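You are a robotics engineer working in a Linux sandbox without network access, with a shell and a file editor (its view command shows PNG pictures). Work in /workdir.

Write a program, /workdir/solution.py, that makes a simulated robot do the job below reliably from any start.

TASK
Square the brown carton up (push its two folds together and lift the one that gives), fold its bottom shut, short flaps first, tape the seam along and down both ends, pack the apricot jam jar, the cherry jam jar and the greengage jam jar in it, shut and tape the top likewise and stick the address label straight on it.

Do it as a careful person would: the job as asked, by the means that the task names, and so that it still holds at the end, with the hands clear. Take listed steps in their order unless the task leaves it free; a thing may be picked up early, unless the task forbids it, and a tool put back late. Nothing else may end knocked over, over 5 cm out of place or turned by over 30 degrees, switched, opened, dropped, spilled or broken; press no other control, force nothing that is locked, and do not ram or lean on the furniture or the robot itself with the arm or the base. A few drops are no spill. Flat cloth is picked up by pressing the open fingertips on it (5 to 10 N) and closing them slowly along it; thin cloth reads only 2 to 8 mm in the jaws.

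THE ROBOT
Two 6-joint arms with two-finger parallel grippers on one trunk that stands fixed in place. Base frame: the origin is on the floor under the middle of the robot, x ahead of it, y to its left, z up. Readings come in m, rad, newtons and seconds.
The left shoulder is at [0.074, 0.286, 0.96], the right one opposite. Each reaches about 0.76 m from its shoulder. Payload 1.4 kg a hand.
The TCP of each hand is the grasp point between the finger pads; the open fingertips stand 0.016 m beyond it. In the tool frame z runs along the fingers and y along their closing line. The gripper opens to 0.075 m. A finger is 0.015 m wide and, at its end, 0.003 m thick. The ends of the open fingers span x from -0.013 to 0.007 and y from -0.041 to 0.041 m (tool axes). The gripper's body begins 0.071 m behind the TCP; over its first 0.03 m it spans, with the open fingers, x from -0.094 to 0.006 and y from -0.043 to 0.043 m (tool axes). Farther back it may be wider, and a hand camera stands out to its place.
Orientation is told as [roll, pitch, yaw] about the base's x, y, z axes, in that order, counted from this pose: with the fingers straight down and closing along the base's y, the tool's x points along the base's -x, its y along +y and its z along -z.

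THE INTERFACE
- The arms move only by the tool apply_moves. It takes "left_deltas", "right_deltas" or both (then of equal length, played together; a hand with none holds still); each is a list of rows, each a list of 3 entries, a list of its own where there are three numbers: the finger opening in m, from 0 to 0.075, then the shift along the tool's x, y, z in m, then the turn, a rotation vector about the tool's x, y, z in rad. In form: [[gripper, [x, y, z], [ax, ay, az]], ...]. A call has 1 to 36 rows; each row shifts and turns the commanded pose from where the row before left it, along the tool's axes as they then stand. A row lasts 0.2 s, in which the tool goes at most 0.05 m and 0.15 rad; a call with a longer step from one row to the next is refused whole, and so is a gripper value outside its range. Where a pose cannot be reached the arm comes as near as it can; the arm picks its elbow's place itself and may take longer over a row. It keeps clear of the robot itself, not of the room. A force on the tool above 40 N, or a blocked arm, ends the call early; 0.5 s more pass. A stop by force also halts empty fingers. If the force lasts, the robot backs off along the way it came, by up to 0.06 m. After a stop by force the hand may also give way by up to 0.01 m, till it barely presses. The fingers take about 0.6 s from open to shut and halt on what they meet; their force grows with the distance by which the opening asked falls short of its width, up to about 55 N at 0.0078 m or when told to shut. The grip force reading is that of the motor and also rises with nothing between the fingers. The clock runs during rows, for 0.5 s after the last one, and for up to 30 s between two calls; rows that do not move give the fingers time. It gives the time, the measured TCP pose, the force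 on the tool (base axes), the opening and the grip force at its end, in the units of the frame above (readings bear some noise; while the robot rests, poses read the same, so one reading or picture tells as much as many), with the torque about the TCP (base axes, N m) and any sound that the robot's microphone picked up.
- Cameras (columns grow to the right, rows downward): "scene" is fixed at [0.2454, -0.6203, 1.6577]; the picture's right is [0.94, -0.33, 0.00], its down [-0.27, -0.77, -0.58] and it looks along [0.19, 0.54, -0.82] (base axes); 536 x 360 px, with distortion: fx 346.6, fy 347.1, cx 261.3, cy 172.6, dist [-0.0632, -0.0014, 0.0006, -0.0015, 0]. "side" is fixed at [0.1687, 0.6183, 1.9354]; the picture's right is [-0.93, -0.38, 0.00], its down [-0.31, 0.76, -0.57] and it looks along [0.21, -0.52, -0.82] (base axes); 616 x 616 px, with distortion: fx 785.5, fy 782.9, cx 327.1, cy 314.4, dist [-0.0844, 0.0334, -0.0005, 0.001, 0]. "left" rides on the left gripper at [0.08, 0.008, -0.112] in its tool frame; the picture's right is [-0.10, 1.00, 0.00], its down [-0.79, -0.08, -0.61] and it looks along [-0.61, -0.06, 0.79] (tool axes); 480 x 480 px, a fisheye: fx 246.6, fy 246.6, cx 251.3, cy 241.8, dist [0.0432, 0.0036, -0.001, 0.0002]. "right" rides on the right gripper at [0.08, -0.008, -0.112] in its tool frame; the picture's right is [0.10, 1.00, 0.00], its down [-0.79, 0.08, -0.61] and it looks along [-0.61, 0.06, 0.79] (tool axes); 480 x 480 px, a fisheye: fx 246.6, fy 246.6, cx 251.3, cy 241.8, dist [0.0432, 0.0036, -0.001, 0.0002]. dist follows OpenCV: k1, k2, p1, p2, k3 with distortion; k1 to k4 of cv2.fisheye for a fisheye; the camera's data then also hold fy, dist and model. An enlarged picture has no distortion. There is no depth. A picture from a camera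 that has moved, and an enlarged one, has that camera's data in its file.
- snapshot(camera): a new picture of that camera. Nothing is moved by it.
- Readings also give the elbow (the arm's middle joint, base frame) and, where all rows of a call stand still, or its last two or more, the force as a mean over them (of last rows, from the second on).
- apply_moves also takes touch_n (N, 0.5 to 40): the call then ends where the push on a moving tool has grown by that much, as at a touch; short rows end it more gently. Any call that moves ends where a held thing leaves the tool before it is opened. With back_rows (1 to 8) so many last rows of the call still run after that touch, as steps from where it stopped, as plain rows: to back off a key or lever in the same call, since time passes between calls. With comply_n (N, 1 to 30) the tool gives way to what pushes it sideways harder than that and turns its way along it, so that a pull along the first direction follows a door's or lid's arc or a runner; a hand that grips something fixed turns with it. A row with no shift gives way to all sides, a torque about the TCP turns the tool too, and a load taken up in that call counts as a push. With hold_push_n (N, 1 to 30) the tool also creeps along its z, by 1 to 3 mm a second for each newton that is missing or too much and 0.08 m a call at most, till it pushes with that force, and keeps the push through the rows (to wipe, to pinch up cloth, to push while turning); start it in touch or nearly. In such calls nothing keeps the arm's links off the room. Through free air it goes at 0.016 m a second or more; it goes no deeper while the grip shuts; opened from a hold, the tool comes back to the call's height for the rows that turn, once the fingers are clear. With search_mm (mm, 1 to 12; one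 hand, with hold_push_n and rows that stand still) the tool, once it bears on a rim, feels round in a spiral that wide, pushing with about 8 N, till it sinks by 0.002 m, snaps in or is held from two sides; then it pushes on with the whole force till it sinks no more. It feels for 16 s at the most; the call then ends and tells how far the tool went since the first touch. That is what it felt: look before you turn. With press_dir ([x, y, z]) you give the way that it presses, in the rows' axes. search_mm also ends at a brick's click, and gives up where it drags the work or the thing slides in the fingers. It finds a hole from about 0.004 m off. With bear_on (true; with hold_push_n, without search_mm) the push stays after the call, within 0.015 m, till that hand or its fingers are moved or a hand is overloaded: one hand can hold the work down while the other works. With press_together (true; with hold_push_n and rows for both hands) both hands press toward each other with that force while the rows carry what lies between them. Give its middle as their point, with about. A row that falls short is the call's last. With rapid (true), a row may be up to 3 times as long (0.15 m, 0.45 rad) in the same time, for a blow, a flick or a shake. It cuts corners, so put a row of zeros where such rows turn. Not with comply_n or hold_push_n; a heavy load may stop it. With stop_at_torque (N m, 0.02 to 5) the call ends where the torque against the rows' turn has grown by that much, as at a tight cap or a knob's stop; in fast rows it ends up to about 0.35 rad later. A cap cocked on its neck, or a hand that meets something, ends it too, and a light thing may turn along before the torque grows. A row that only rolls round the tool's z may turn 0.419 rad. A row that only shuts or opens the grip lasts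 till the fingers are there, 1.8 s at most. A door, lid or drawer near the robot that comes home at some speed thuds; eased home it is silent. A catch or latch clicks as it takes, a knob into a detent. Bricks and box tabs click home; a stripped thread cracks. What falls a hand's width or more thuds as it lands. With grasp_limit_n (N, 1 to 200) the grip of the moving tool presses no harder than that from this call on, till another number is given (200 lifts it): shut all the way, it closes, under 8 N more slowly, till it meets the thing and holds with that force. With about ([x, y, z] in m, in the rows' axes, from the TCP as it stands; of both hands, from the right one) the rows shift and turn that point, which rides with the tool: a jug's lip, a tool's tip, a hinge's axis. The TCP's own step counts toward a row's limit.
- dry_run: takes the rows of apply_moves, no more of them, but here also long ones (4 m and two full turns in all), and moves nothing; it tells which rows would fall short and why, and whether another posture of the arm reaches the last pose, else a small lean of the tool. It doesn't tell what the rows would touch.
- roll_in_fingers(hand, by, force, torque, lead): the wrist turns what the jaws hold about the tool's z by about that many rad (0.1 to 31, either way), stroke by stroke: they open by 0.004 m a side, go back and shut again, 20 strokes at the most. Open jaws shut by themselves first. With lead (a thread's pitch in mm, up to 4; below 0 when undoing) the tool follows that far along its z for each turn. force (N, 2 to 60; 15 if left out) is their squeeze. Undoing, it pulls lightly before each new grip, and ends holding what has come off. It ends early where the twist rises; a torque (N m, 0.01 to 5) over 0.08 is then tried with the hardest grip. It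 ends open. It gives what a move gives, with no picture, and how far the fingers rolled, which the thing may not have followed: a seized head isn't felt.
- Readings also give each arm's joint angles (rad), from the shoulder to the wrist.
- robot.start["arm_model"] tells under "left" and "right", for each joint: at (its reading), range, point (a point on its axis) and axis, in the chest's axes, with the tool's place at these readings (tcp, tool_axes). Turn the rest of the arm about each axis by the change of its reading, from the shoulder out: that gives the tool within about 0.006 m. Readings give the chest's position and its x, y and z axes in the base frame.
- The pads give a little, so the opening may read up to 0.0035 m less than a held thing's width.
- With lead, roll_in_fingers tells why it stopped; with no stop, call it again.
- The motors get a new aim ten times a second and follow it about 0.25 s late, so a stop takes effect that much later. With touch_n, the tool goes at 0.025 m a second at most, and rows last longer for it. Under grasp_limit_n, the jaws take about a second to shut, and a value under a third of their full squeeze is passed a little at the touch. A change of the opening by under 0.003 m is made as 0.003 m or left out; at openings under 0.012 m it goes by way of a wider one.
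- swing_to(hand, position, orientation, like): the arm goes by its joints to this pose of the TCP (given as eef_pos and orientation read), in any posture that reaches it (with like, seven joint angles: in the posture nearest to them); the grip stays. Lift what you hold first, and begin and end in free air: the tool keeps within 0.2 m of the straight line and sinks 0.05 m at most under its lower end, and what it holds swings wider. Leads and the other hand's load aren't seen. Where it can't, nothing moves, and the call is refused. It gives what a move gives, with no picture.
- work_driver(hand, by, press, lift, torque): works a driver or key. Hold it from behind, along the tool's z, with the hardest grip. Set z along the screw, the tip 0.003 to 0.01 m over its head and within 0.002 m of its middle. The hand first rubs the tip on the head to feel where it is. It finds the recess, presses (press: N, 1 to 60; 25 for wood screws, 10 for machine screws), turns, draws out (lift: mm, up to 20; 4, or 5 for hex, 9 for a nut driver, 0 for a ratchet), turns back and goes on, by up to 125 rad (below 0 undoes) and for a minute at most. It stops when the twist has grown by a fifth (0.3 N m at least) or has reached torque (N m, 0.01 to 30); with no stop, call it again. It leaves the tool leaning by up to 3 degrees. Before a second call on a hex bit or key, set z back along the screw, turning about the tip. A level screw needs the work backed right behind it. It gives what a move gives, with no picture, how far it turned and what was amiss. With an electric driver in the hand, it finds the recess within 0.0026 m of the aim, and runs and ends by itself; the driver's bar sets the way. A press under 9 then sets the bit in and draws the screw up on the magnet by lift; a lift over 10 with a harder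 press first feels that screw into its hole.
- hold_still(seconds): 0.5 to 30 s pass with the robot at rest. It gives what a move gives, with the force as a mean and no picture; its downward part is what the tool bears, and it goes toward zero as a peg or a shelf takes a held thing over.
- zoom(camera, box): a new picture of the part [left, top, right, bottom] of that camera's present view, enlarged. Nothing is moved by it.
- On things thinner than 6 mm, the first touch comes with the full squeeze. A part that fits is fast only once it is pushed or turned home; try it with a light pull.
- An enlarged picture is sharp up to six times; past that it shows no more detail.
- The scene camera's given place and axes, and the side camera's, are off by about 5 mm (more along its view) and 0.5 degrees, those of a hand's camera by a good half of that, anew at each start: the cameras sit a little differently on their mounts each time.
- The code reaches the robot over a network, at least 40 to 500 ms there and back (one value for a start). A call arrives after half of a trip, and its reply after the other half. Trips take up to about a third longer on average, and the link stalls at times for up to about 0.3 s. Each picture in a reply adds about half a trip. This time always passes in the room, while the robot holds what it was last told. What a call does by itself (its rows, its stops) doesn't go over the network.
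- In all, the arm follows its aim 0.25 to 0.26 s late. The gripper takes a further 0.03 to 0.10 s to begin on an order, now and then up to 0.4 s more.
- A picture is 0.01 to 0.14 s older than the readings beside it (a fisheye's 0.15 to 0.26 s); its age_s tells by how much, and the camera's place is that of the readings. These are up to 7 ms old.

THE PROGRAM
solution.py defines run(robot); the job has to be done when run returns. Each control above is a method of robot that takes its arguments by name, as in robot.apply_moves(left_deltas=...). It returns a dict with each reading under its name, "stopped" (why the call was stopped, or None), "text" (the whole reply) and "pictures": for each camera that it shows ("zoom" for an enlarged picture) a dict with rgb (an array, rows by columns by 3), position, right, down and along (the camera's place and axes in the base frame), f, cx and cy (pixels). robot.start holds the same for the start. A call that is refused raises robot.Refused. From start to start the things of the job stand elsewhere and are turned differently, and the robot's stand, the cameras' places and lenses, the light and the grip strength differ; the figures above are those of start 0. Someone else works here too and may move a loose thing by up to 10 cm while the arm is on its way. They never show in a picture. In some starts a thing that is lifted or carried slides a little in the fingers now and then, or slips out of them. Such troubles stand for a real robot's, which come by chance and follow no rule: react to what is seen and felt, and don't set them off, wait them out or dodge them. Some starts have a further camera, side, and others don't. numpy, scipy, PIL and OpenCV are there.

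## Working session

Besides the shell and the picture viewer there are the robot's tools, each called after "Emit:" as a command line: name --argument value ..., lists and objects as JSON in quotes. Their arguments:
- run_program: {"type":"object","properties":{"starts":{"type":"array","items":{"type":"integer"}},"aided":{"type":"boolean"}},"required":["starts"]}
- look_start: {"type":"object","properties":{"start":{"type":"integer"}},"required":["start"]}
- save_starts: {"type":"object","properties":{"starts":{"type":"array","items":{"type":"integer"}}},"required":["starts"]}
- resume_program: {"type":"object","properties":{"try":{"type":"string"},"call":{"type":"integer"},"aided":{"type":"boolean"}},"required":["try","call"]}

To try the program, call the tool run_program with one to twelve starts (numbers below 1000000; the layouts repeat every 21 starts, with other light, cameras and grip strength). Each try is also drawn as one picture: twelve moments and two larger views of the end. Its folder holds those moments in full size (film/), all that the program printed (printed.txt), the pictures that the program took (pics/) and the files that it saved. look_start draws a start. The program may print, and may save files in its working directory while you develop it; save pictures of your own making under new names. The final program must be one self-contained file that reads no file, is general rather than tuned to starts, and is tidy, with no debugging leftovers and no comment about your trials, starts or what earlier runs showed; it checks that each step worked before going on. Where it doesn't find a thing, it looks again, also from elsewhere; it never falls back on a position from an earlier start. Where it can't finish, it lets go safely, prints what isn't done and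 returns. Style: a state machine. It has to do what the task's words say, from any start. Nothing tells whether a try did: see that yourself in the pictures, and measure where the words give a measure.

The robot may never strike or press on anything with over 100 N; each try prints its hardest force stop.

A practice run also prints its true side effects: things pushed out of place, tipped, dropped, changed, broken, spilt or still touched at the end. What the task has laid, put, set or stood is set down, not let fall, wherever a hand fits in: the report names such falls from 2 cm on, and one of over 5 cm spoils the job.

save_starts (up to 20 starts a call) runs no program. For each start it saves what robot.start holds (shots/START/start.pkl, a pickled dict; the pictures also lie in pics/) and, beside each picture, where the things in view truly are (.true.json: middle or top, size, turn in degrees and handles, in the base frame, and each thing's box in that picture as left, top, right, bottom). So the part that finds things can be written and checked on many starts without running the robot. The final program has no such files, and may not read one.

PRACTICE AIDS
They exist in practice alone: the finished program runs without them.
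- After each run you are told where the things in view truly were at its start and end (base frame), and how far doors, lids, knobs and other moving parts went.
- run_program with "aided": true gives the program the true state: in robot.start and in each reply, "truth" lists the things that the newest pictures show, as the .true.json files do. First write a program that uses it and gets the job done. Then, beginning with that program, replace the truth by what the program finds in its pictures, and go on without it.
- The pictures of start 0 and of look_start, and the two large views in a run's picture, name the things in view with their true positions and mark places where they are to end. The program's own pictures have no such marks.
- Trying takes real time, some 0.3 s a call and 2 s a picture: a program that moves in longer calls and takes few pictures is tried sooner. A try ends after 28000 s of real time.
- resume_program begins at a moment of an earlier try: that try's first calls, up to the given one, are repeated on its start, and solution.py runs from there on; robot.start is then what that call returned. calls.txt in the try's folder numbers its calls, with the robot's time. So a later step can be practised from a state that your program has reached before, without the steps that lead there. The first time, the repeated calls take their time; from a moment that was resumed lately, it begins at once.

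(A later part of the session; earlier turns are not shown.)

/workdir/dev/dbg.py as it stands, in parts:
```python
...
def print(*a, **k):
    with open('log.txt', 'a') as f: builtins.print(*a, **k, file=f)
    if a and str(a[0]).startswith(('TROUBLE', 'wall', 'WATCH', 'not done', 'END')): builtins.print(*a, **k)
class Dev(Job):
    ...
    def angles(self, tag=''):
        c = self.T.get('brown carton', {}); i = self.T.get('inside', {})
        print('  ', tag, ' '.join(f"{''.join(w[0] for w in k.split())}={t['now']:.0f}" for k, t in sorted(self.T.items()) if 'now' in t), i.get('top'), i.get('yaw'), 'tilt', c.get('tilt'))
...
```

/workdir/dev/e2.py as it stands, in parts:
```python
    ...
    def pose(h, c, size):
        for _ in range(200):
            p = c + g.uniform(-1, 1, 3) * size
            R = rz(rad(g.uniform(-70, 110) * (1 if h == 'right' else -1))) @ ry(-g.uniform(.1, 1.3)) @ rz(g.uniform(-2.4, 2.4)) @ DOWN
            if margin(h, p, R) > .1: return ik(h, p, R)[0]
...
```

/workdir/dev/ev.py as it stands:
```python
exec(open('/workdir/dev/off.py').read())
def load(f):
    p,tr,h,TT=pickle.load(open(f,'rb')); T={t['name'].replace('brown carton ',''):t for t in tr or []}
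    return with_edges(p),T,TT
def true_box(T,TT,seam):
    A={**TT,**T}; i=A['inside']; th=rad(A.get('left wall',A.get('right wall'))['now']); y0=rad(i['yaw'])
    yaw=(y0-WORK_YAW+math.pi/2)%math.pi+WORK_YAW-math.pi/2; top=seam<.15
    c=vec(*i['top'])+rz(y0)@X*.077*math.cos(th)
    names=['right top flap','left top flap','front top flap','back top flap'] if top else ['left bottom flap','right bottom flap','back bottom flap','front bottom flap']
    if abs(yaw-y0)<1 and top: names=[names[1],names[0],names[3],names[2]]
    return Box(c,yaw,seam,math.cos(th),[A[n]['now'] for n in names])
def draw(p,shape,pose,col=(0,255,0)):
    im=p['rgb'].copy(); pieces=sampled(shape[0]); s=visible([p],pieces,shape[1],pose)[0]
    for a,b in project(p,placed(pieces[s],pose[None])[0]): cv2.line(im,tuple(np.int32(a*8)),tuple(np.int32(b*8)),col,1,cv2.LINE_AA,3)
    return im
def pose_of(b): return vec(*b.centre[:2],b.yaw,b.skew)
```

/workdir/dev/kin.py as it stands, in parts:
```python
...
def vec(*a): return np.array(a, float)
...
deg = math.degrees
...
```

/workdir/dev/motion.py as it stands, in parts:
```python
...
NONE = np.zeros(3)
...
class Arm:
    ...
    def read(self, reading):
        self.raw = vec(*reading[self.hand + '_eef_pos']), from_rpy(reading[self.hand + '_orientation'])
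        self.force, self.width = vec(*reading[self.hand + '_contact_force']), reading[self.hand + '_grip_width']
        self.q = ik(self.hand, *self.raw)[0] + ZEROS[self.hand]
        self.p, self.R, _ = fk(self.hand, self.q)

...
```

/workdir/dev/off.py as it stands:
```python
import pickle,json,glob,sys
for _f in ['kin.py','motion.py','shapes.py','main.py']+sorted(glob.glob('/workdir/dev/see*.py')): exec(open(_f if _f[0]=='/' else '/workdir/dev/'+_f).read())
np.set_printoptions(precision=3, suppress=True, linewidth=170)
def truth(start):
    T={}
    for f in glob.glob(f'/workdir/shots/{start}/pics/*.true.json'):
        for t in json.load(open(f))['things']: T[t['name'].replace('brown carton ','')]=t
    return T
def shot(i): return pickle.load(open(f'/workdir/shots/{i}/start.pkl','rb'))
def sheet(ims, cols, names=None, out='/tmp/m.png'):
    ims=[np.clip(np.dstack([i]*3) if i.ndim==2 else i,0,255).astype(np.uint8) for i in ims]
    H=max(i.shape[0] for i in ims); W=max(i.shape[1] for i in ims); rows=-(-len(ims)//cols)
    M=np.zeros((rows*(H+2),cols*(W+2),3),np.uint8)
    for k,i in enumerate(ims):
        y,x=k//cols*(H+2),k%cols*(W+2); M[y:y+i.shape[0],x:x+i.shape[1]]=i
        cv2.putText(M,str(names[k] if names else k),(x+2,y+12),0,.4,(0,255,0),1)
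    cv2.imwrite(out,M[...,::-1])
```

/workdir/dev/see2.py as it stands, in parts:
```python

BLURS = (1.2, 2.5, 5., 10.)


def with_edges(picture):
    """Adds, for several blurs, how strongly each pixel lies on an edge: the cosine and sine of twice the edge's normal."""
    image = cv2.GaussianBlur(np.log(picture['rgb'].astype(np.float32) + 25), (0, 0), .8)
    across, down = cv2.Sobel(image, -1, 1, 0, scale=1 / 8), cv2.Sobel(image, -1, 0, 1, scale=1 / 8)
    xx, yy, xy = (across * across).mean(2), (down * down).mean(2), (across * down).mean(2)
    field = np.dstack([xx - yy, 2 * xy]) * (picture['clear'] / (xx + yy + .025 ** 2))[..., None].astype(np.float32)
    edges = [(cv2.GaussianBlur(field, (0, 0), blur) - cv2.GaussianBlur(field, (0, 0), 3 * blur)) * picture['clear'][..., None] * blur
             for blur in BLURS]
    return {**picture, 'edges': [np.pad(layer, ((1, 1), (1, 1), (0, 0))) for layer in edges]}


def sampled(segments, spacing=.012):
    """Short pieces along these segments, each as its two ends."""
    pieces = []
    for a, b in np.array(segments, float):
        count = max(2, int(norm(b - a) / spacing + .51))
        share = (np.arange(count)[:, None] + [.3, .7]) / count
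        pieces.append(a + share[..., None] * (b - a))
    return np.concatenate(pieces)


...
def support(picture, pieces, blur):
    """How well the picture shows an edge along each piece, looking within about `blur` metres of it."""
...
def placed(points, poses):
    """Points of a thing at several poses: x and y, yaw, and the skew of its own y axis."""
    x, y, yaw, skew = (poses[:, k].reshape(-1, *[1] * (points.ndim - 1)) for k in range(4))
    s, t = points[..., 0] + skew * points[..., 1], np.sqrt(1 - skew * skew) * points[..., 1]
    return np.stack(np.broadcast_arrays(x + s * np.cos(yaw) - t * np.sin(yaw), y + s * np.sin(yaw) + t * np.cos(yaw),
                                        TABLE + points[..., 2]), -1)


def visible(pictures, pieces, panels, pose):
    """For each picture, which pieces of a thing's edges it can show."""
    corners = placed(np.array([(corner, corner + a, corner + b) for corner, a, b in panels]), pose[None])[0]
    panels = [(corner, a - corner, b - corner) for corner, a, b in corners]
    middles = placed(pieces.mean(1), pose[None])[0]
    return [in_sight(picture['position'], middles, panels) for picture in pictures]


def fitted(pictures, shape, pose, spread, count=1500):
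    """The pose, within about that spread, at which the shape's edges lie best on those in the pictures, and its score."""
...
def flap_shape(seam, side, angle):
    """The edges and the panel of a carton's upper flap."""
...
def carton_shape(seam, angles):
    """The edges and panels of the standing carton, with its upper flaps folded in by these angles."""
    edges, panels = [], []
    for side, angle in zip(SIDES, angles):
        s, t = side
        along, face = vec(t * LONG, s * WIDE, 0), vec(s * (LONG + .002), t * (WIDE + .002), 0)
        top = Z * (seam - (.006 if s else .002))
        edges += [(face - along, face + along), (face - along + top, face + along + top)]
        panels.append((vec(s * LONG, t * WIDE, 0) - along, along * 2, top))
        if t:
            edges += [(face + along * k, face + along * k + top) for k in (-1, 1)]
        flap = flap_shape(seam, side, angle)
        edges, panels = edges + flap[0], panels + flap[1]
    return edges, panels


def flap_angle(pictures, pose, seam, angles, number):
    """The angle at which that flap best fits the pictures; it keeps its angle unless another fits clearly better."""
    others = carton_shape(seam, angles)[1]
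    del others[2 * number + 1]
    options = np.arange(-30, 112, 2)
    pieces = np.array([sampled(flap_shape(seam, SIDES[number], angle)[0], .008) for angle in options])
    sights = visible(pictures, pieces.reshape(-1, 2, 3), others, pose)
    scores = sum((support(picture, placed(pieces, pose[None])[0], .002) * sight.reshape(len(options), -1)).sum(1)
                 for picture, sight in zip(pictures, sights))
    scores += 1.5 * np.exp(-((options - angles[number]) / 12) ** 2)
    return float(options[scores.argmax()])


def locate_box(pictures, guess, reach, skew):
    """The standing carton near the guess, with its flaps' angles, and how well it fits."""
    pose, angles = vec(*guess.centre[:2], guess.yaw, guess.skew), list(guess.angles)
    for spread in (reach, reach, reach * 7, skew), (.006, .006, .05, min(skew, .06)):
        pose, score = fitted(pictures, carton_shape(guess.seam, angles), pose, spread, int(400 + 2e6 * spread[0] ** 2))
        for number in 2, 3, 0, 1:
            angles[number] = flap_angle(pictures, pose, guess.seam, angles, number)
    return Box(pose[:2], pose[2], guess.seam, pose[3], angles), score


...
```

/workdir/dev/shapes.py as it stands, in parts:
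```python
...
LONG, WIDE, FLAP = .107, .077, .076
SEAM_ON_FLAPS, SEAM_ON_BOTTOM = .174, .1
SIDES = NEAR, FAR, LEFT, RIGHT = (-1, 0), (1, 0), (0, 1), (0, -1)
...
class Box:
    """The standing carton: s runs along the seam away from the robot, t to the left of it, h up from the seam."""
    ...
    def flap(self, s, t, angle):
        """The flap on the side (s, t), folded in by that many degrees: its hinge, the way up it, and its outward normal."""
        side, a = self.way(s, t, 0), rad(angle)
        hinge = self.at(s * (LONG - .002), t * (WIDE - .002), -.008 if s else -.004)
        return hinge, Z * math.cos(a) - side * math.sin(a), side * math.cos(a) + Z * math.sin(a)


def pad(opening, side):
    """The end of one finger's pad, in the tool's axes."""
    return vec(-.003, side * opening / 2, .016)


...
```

View /tmp/m.png

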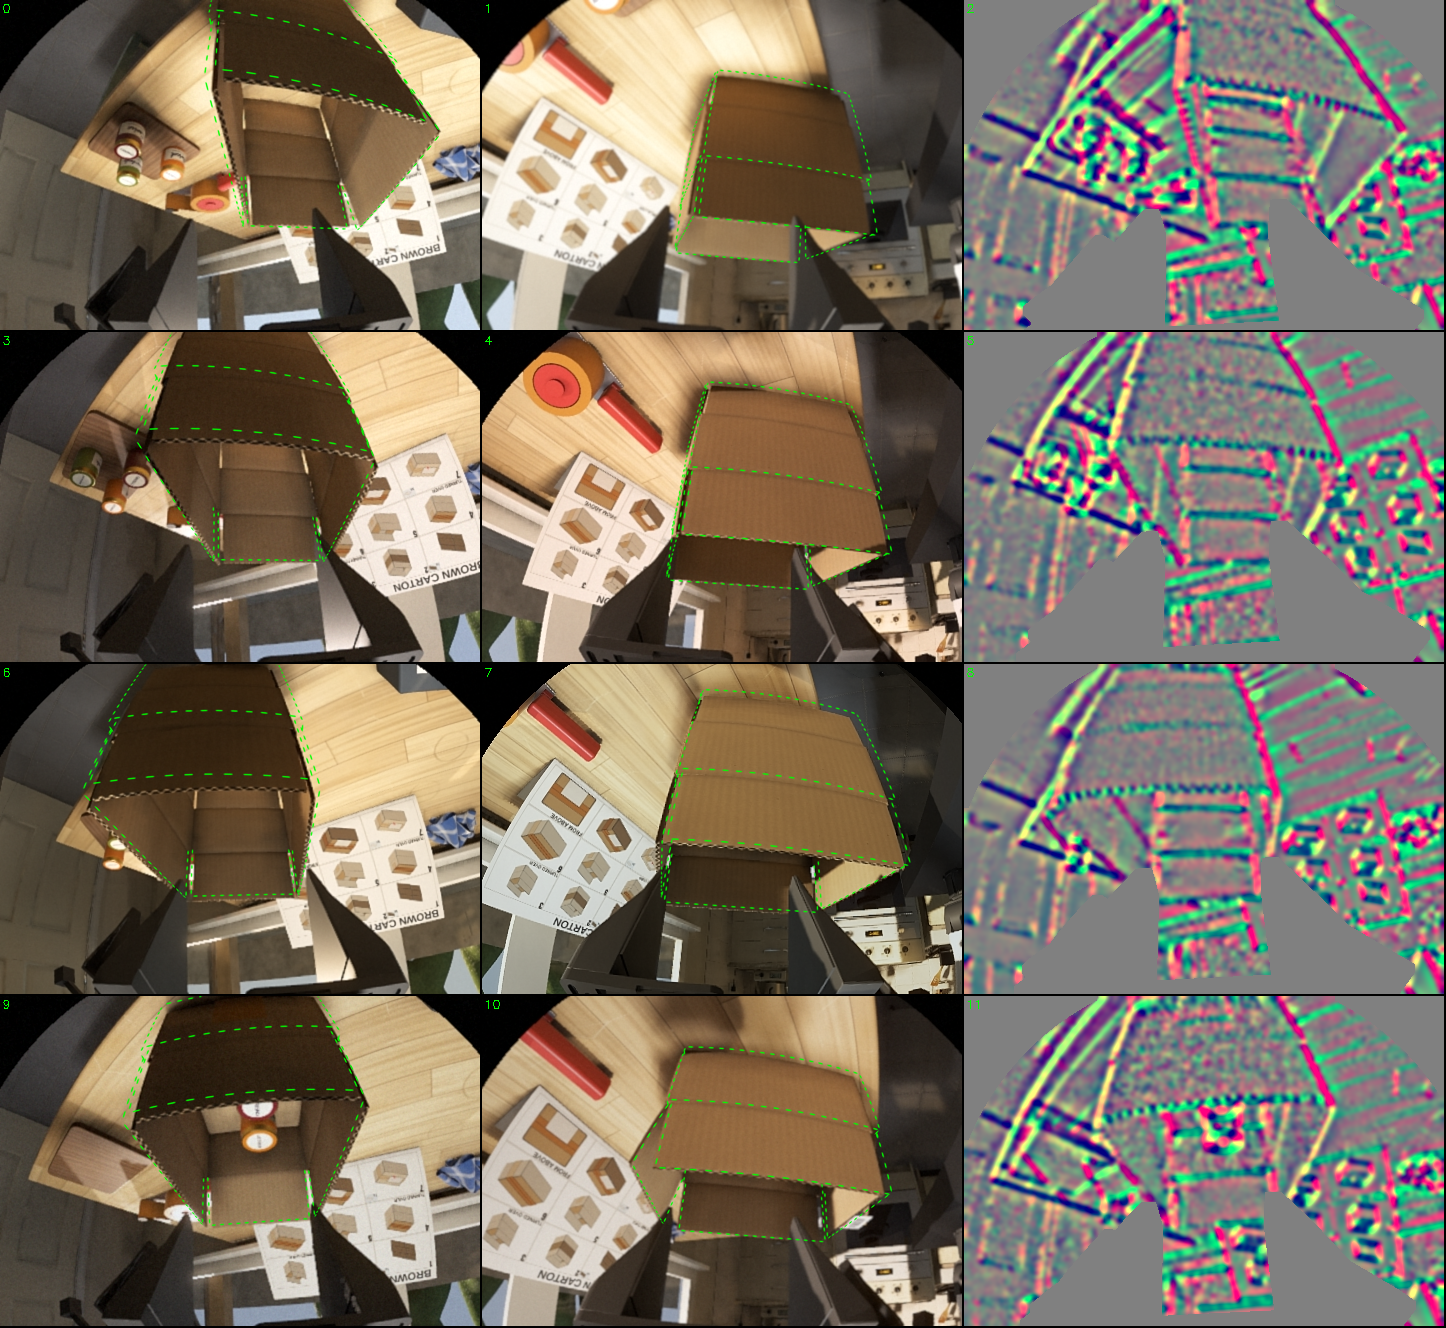

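```bash
cd /workdir; python3 - <<'E'
s=open('/workdir/dev/see2.py').read()
a=s.index("    field = np.dstack([xx - yy"); b=s.index("def sampled")
s=s[:a]+'''    scale = (picture['clear'] / (xx + yy + G0 ** 2)).astype(np.float32)
    field, busy, edges = np.dstack([xx - yy, 2 * xy]) * scale[..., None], (xx + yy) * scale, []
    for blur in BLURS:
        smooth = cv2.GaussianBlur(busy, (0, 0), blur * 1.3)
        ridge = np.dstack([cv2.Sobel(smooth, -1, 0, 2) - cv2.Sobel(smooth, -1, 2, 0), -2 * cv2.Sobel(smooth, -1, 1, 1)]) * blur ** 2 * RIDGE
        layer = cv2.GaussianBlur(field, (0, 0), blur) - cv2.GaussianBlur(field, (0, 0), 3 * blur) + ridge
        edges.append(np.pad(layer * picture['clear'][..., None] * (1 + blur / 2), ((1, 1), (1, 1), (0, 0))))
    return {**picture, 'edges': edges}


'''+s[b:]
s=s.replace("BLURS = (1.2, 2.5, 5., 10.)","BLURS = (1.2, 2.5, 5., 10.)\nG0, RIDGE = .025, .4")
a=s.index("        along, face = vec(t * LONG"); b=s.index("        flap = flap_shape(seam, side, angle)")
s=s[:a]+'''        along, middle, top = vec(t * LONG, s * WIDE, 0), vec(s * LONG, t * WIDE, 0), Z * (seam - (.006 if s else .002))
        panels.append((middle - along, along * 2, top))
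        for offset in -.002, .002:
            face, half = middle + vec(s, t, 0) * offset, along * (1 + min(offset, 0) / LONG)
            levels = [NONE, top] + [Z * (seam - top[2] + .074)] * (seam > SEAM_ON_BOTTOM)
            edges += [(face - half + level, face + half + level) for level in levels]
            edges += [(face + half * k, face + half * k + top) for k in (-1, 1) if t]
'''+s[b:]
a=s.index("    others = carton_shape(seam, angles)[1]"); b=s.index("def locate_box")
s=s[:a]+'''    edges, panels = carton_shape(seam, angles)
    own = flap_shape(seam, SIDES[number], angles[number])[0]
    rest = sampled([edge for edge in edges if not any(np.array_equal(edge, other) for other in own)], .008)
    del panels[2 * number + 1]
    options = np.arange(-30, 112, 3)
    flaps = [flap_shape(seam, SIDES[number], angle) for angle in options]
    pieces = np.array([sampled(flap[0], .008) for flap in flaps])
    scores = PRIOR * np.exp(-((options - angles[number]) / 12) ** 2)
    for picture, sight in zip(pictures, visible(pictures, pieces.reshape(-1, 2, 3), panels, pose)):
        scores += (support(picture, placed(pieces, pose[None])[0], .002) * sight.reshape(len(options), -1)).sum(1)
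    for picture, sight in zip(pictures, visible(pictures, rest, panels, pose)):
        shown = support(picture, placed(rest, pose[None])[0], .002) * sight
        scores += [shown @ visible([picture], rest, flap[1], pose)[0] for flap in flaps]
    best = np.clip(scores.argmax(), 1, len(options) - 2)
    below, peak, above = scores[best - 1:best + 2]
    return float(options[best] + np.clip(1.5 * (above - below) / (2 * peak - below - above + 1e-9), -3, 3))


'''+s[b:]
s=s.replace("G0, RIDGE = .025, .4","G0, RIDGE, PRIOR = .025, .4, 2.")
open('/workdir/dev/see2.py','w').write(s)
E
cat > /tmp/t1.py <<'E'
exec(open('/workdir/dev/ev.py').read())
for G0,RIDGE in (.025,0),(.025,.4),(.015,.4),(.015,.8):
  rng=np.random.default_rng(1); print(G0,RIDGE)
  for s in (1,3,5,8,12,17,19):
    L=sorted(glob.glob(f'/workdir/runs/092_start{s}/q*fold_short_*.pkl'))
    for k in range(0,len(L),4):
        P=[load(f) for f in L[k:k+2]]; T={**P[0][1],**P[1][1]}; seam=.174 if k==0 else .1
        tb=true_box(T,P[1][2],seam)
        g=Box(tb.centre+rng.uniform(-.025,.025,3),tb.yaw+rng.uniform(-.15,.15),seam,.15)
        t0=time.time(); b,sc=locate_box([p[0] for p in P],g,.035,.25)
        o=[fitted([p[0]],carton_shape(seam,tb.angles),pose_of(tb),(.012,.012,.06,.06),600)[0]-pose_of(tb) for p in P]
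        print(s,'err',np.round((b.centre-tb.centre)[:2]*1e3),'yaw %.1f skew %.1f'%(deg(b.yaw-tb.yaw),deg(b.skew-tb.skew)),np.round(np.array(b.angles)-tb.angles),'sc %.2f'%sc,'L',np.round(o[0]*[1e3,1e3,57,57]),'R',np.round(o[1]*[1e3,1e3,57,57]))
E
OMP_NUM_THREADS=1 timeout 250 python3 /tmp/t1.py
```

```text
0.025 0
1 err [ 9. -1.] yaw 0.7 skew -1.1 [-3.  4.  3.  1.] sc 0.20 L [5. 1. 1. 2.] R [ 7.  0. -1. -2.]
3 err [ 3. -5.] yaw -0.0 skew -1.4 [ -1. 101.  -3.   1.] sc 0.18 L [ 5. -5. -0. -2.] R [ 1.  0. -0. -1.]
3 err [10. -2.] yaw -1.1 skew 2.1 [-2.  3. -1.  0.] sc 0.21 L [ 8. -3.  1. -2.] R [ 6.  1. -2. -1.]
5 err [ 6. -2.] yaw 2.4 skew 1.7 [-2.  1. -1.  1.] sc 0.16 L [ 4. -3.  3. -0.] R [ 5.  4.  1. -1.]
8 err [ 8. -0.] yaw -0.8 skew 0.8 [ -1. -10.  -0.  -2.] sc 0.13 L [ 9. -2.  1. -2.] R [ 2.  5. -1. -2.]
12 err [14. -4.] yaw 0.8 skew 7.7 [-7.  0. -0.  0.] sc 0.13 L [  9. -12.   0.  -3.] R [ 4.  9. -0. -3.]
17 err [-3. -2.] yaw -0.3 skew 1.6 [-5.  2.  0.  1.] sc 0.14 L [-4. -3. -0.  0.] R [-10.   3.  -1.  -0.]
19 err [4. 2.] yaw 0.9 skew 2.3 [-1.  2. -2. -0.] sc 0.19 L [3. 1. 0. 1.] R [0. 5. 1. 0.]
0.025 0.4
1 err [ 9. -1.] yaw 0.5 skew -1.1 [-3.  6.  3.  1.] sc 0.29 L [5. 1. 1. 2.] R [ 6. -0. -2. -3.]
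3 err [ 3. -5.] yaw 0.1 skew -1.2 [-1. 56. -3.  2.] sc 0.26 L [ 5. -5. -0. -2.] R [ 1. -0. -1. -1.]
3 err [10. -3.] yaw -0.8 skew 1.5 [-2.  4. -1.  0.] sc 0.31 L [ 8. -3. -0.  0.] R [ 4.  1. -2. -2.]
5 err [ 6. -2.] yaw 1.9 skew 1.7 [-2.  1. -0.  1.] sc 0.23 L [ 4. -3.  3.  0.] R [ 6.  4.  1. -1.]
8 err [ 8. -2.] yaw 0.2 skew -1.2 [ -1. 104.  -1.  -1.] sc 0.23 L [ 9. -1.  1. -1.] R [ 1.  4. -1. -3.]
12 err [14. -4.] yaw 0.8 skew 7.6 [-7.  1.  0.  1.] sc 0.19 L [ 10. -11.   1.  -1.] R [ 5.  9. -0. -4.]
17 err [-3. -3.] yaw 0.1 skew 1.8 [-4.  2.  0.  1.] sc 0.22 L [-4. -3. -0.  0.] R [-9.  2. -0. -1.]
19 err [2. 1.] yaw 0.6 skew 0.5 [-1.  3. -1. -0.] sc 0.30 L [4. 1. 1. 1.] R [0. 4. 1. 0.]
0.015 0.4
1 err [ 9. -1.] yaw 0.6 skew -1.3 [-3.  5.  3.  1.] sc 0.29 L [5. 1. 1. 2.] R [ 7. -1. -1. -2.]
3 err [ 3. -5.] yaw 0.2 skew -1.2 [ -1. 101.  -3.   2.] sc 0.25 L [ 5. -5. -0. -2.] R [ 0.  0. -0. -2.]
3 err [10. -3.] yaw -0.8 skew 1.2 [-2.  4. -1.  0.] sc 0.30 L [ 8. -4.  1. -2.] R [ 5.  0. -2. -1.]
5 err [ 6. -2.] yaw 2.2 skew 2.1 [-2.  2. -0.  1.] sc 0.23 L [ 4. -3.  3.  0.] R [ 6.  4.  1. -2.]
8 err [ 8. -2.] yaw -0.1 skew -1.3 [ -1. 107.  -1.  -0.] sc 0.23 L [ 9. -1.  1. -1.] R [ 1.  4. -1. -2.]
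12 err [14. -4.] yaw 0.6 skew 7.7 [-7.  1.  0.  0.] sc 0.19 L [ 10. -11.   1.  -1.] R [ 5.  9. -0. -4.]
17 err [-4. -3.] yaw -0.2 skew 1.5 [-4.  2. -0.  2.] sc 0.23 L [-3. -4. -0.  1.] R [-9.  1. -0. -0.]
19 err [3. 2.] yaw 0.8 skew 1.3 [-1.  3. -1. -0.] sc 0.28 L [4. 1. 1. 1.] R [0. 5. 2. 0.]
0.015 0.8
1 err [ 9. -1.] yaw 0.5 skew -1.2 [-3.  6.  3.  1.] sc 0.37 L [5. 1. 1. 1.] R [ 8. -0. -1. -2.]
3 err [ 3. -5.] yaw 0.3 skew -1.2 [ -1. 101.  -2.   2.] sc 0.33 L [ 6. -4. -0. -1.] R [-0. -0. -1. -2.]
3 err [10. -3.] yaw -0.9 skew 1.0 [-2.  5. -1.  0.] sc 0.38 L [ 9. -3. -0.  0.] R [ 4.  1. -2. -2.]
5 err [ 4. -2.] yaw 0.2 skew 0.3 [-1. -2.  2.  1.] sc 0.29 L [ 4. -3.  3.  0.] R [ 5.  5.  0. -2.]
8 err [ 7. -2.] yaw -0.5 skew -1.5 [ -0. 107.  -1.  -0.] sc 0.30 L [10. -1.  1. -1.] R [ 1.  3. -1. -2.]
12 err [14. -4.] yaw 0.6 skew 7.6 [-6.  1.  0.  1.] sc 0.25 L [ 11. -10.   2.  -1.] R [ 5.  9. -0. -4.]
17 err [-4. -3.] yaw -0.2 skew 1.9 [-3.  2. -0.  1.] sc 0.30 L [-4. -3. -0.  1.] R [-9.  1. -0. -0.]
19 err [2. 2.] yaw 0.5 skew 0.1 [-1.  2. -0. -0.] sc 0.37 L [4. 0. 1. 1.] R [0. 4. 2. 1.]
```

```bash
cd /workdir; ls; ls dev; wc -l dev/*.py; cat dev/mk.sh
```

```text
__pycache__
dev
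pics
runs
shots
solution.py
start0
ba0.py
ba1.py
ba2.py
ba3.py
bot0.py
col.py
dbg.py
dog.py
e1.py
e2.py
e_door.py
e_gun.py
e_long.py
e_over.py
e_pinhook.py
e_short.py
e_stand.py
e_tape.py
e_wedge.py
ev.py
job1.py
job2.py
job3.py
kin.py
main.py
mk.sh
mock.py
mont.py
motion.py
off.py
reg.py
see0.py
see1.py
see2.py
shapes.py
top.py
    43 dev/ba0.py
    75 dev/ba1.py
     9 dev/ba2.py
    19 dev/ba3.py
    89 dev/bot0.py
    25 dev/col.py
   153 dev/dbg.py
    21 dev/dog.py
    19 dev/e1.py
    62 dev/e2.py
    29 dev/e_door.py
    19 dev/e_gun.py
    19 dev/e_long.py
    19 dev/e_over.py
    27 dev/e_pinhook.py
    18 dev/e_short.py
    36 dev/e_stand.py
    51 dev/e_tape.py
    26 dev/e_wedge.py
    16 dev/ev.py
   175 dev/job1.py
   220 dev/job2.py
   182 dev/job3.py
   133 dev/kin.py
     4 dev/main.py
    77 dev/mock.py
    11 dev/mont.py
   197 dev/motion.py
    17 dev/off.py
    47 dev/reg.py
    80 dev/see0.py
   106 dev/see1.py
   166 dev/see2.py
    62 dev/shapes.py
     1 dev/top.py
  2253 total
#!/bin/bash
# usage: [RES=run/state_N.pkl] [FROM=state] [UNTIL=state] [DOG=s] ./mk.sh [extra files after dbg.py]
cd /workdir/dev; (cat kin.py motion.py shapes.py main.py $(ls see*.py 2>/dev/null) job?.py dbg.py "$@"; if [ -n "$RES" ]; then echo "STATE = '$(base64 -w0 /workdir/runs/$RES)'"; fi; [ -n "$FROM" ] && echo "FROM = '$FROM'"; [ -n "$UNTIL" ] && echo "UNTIL = '$UNTIL'"; sed "s/DOGTIME/${DOG:-600}/g" dog.py) > /workdir/solution.py; python3 -m py_compile /workdir/solution.py && echo ok; date
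```

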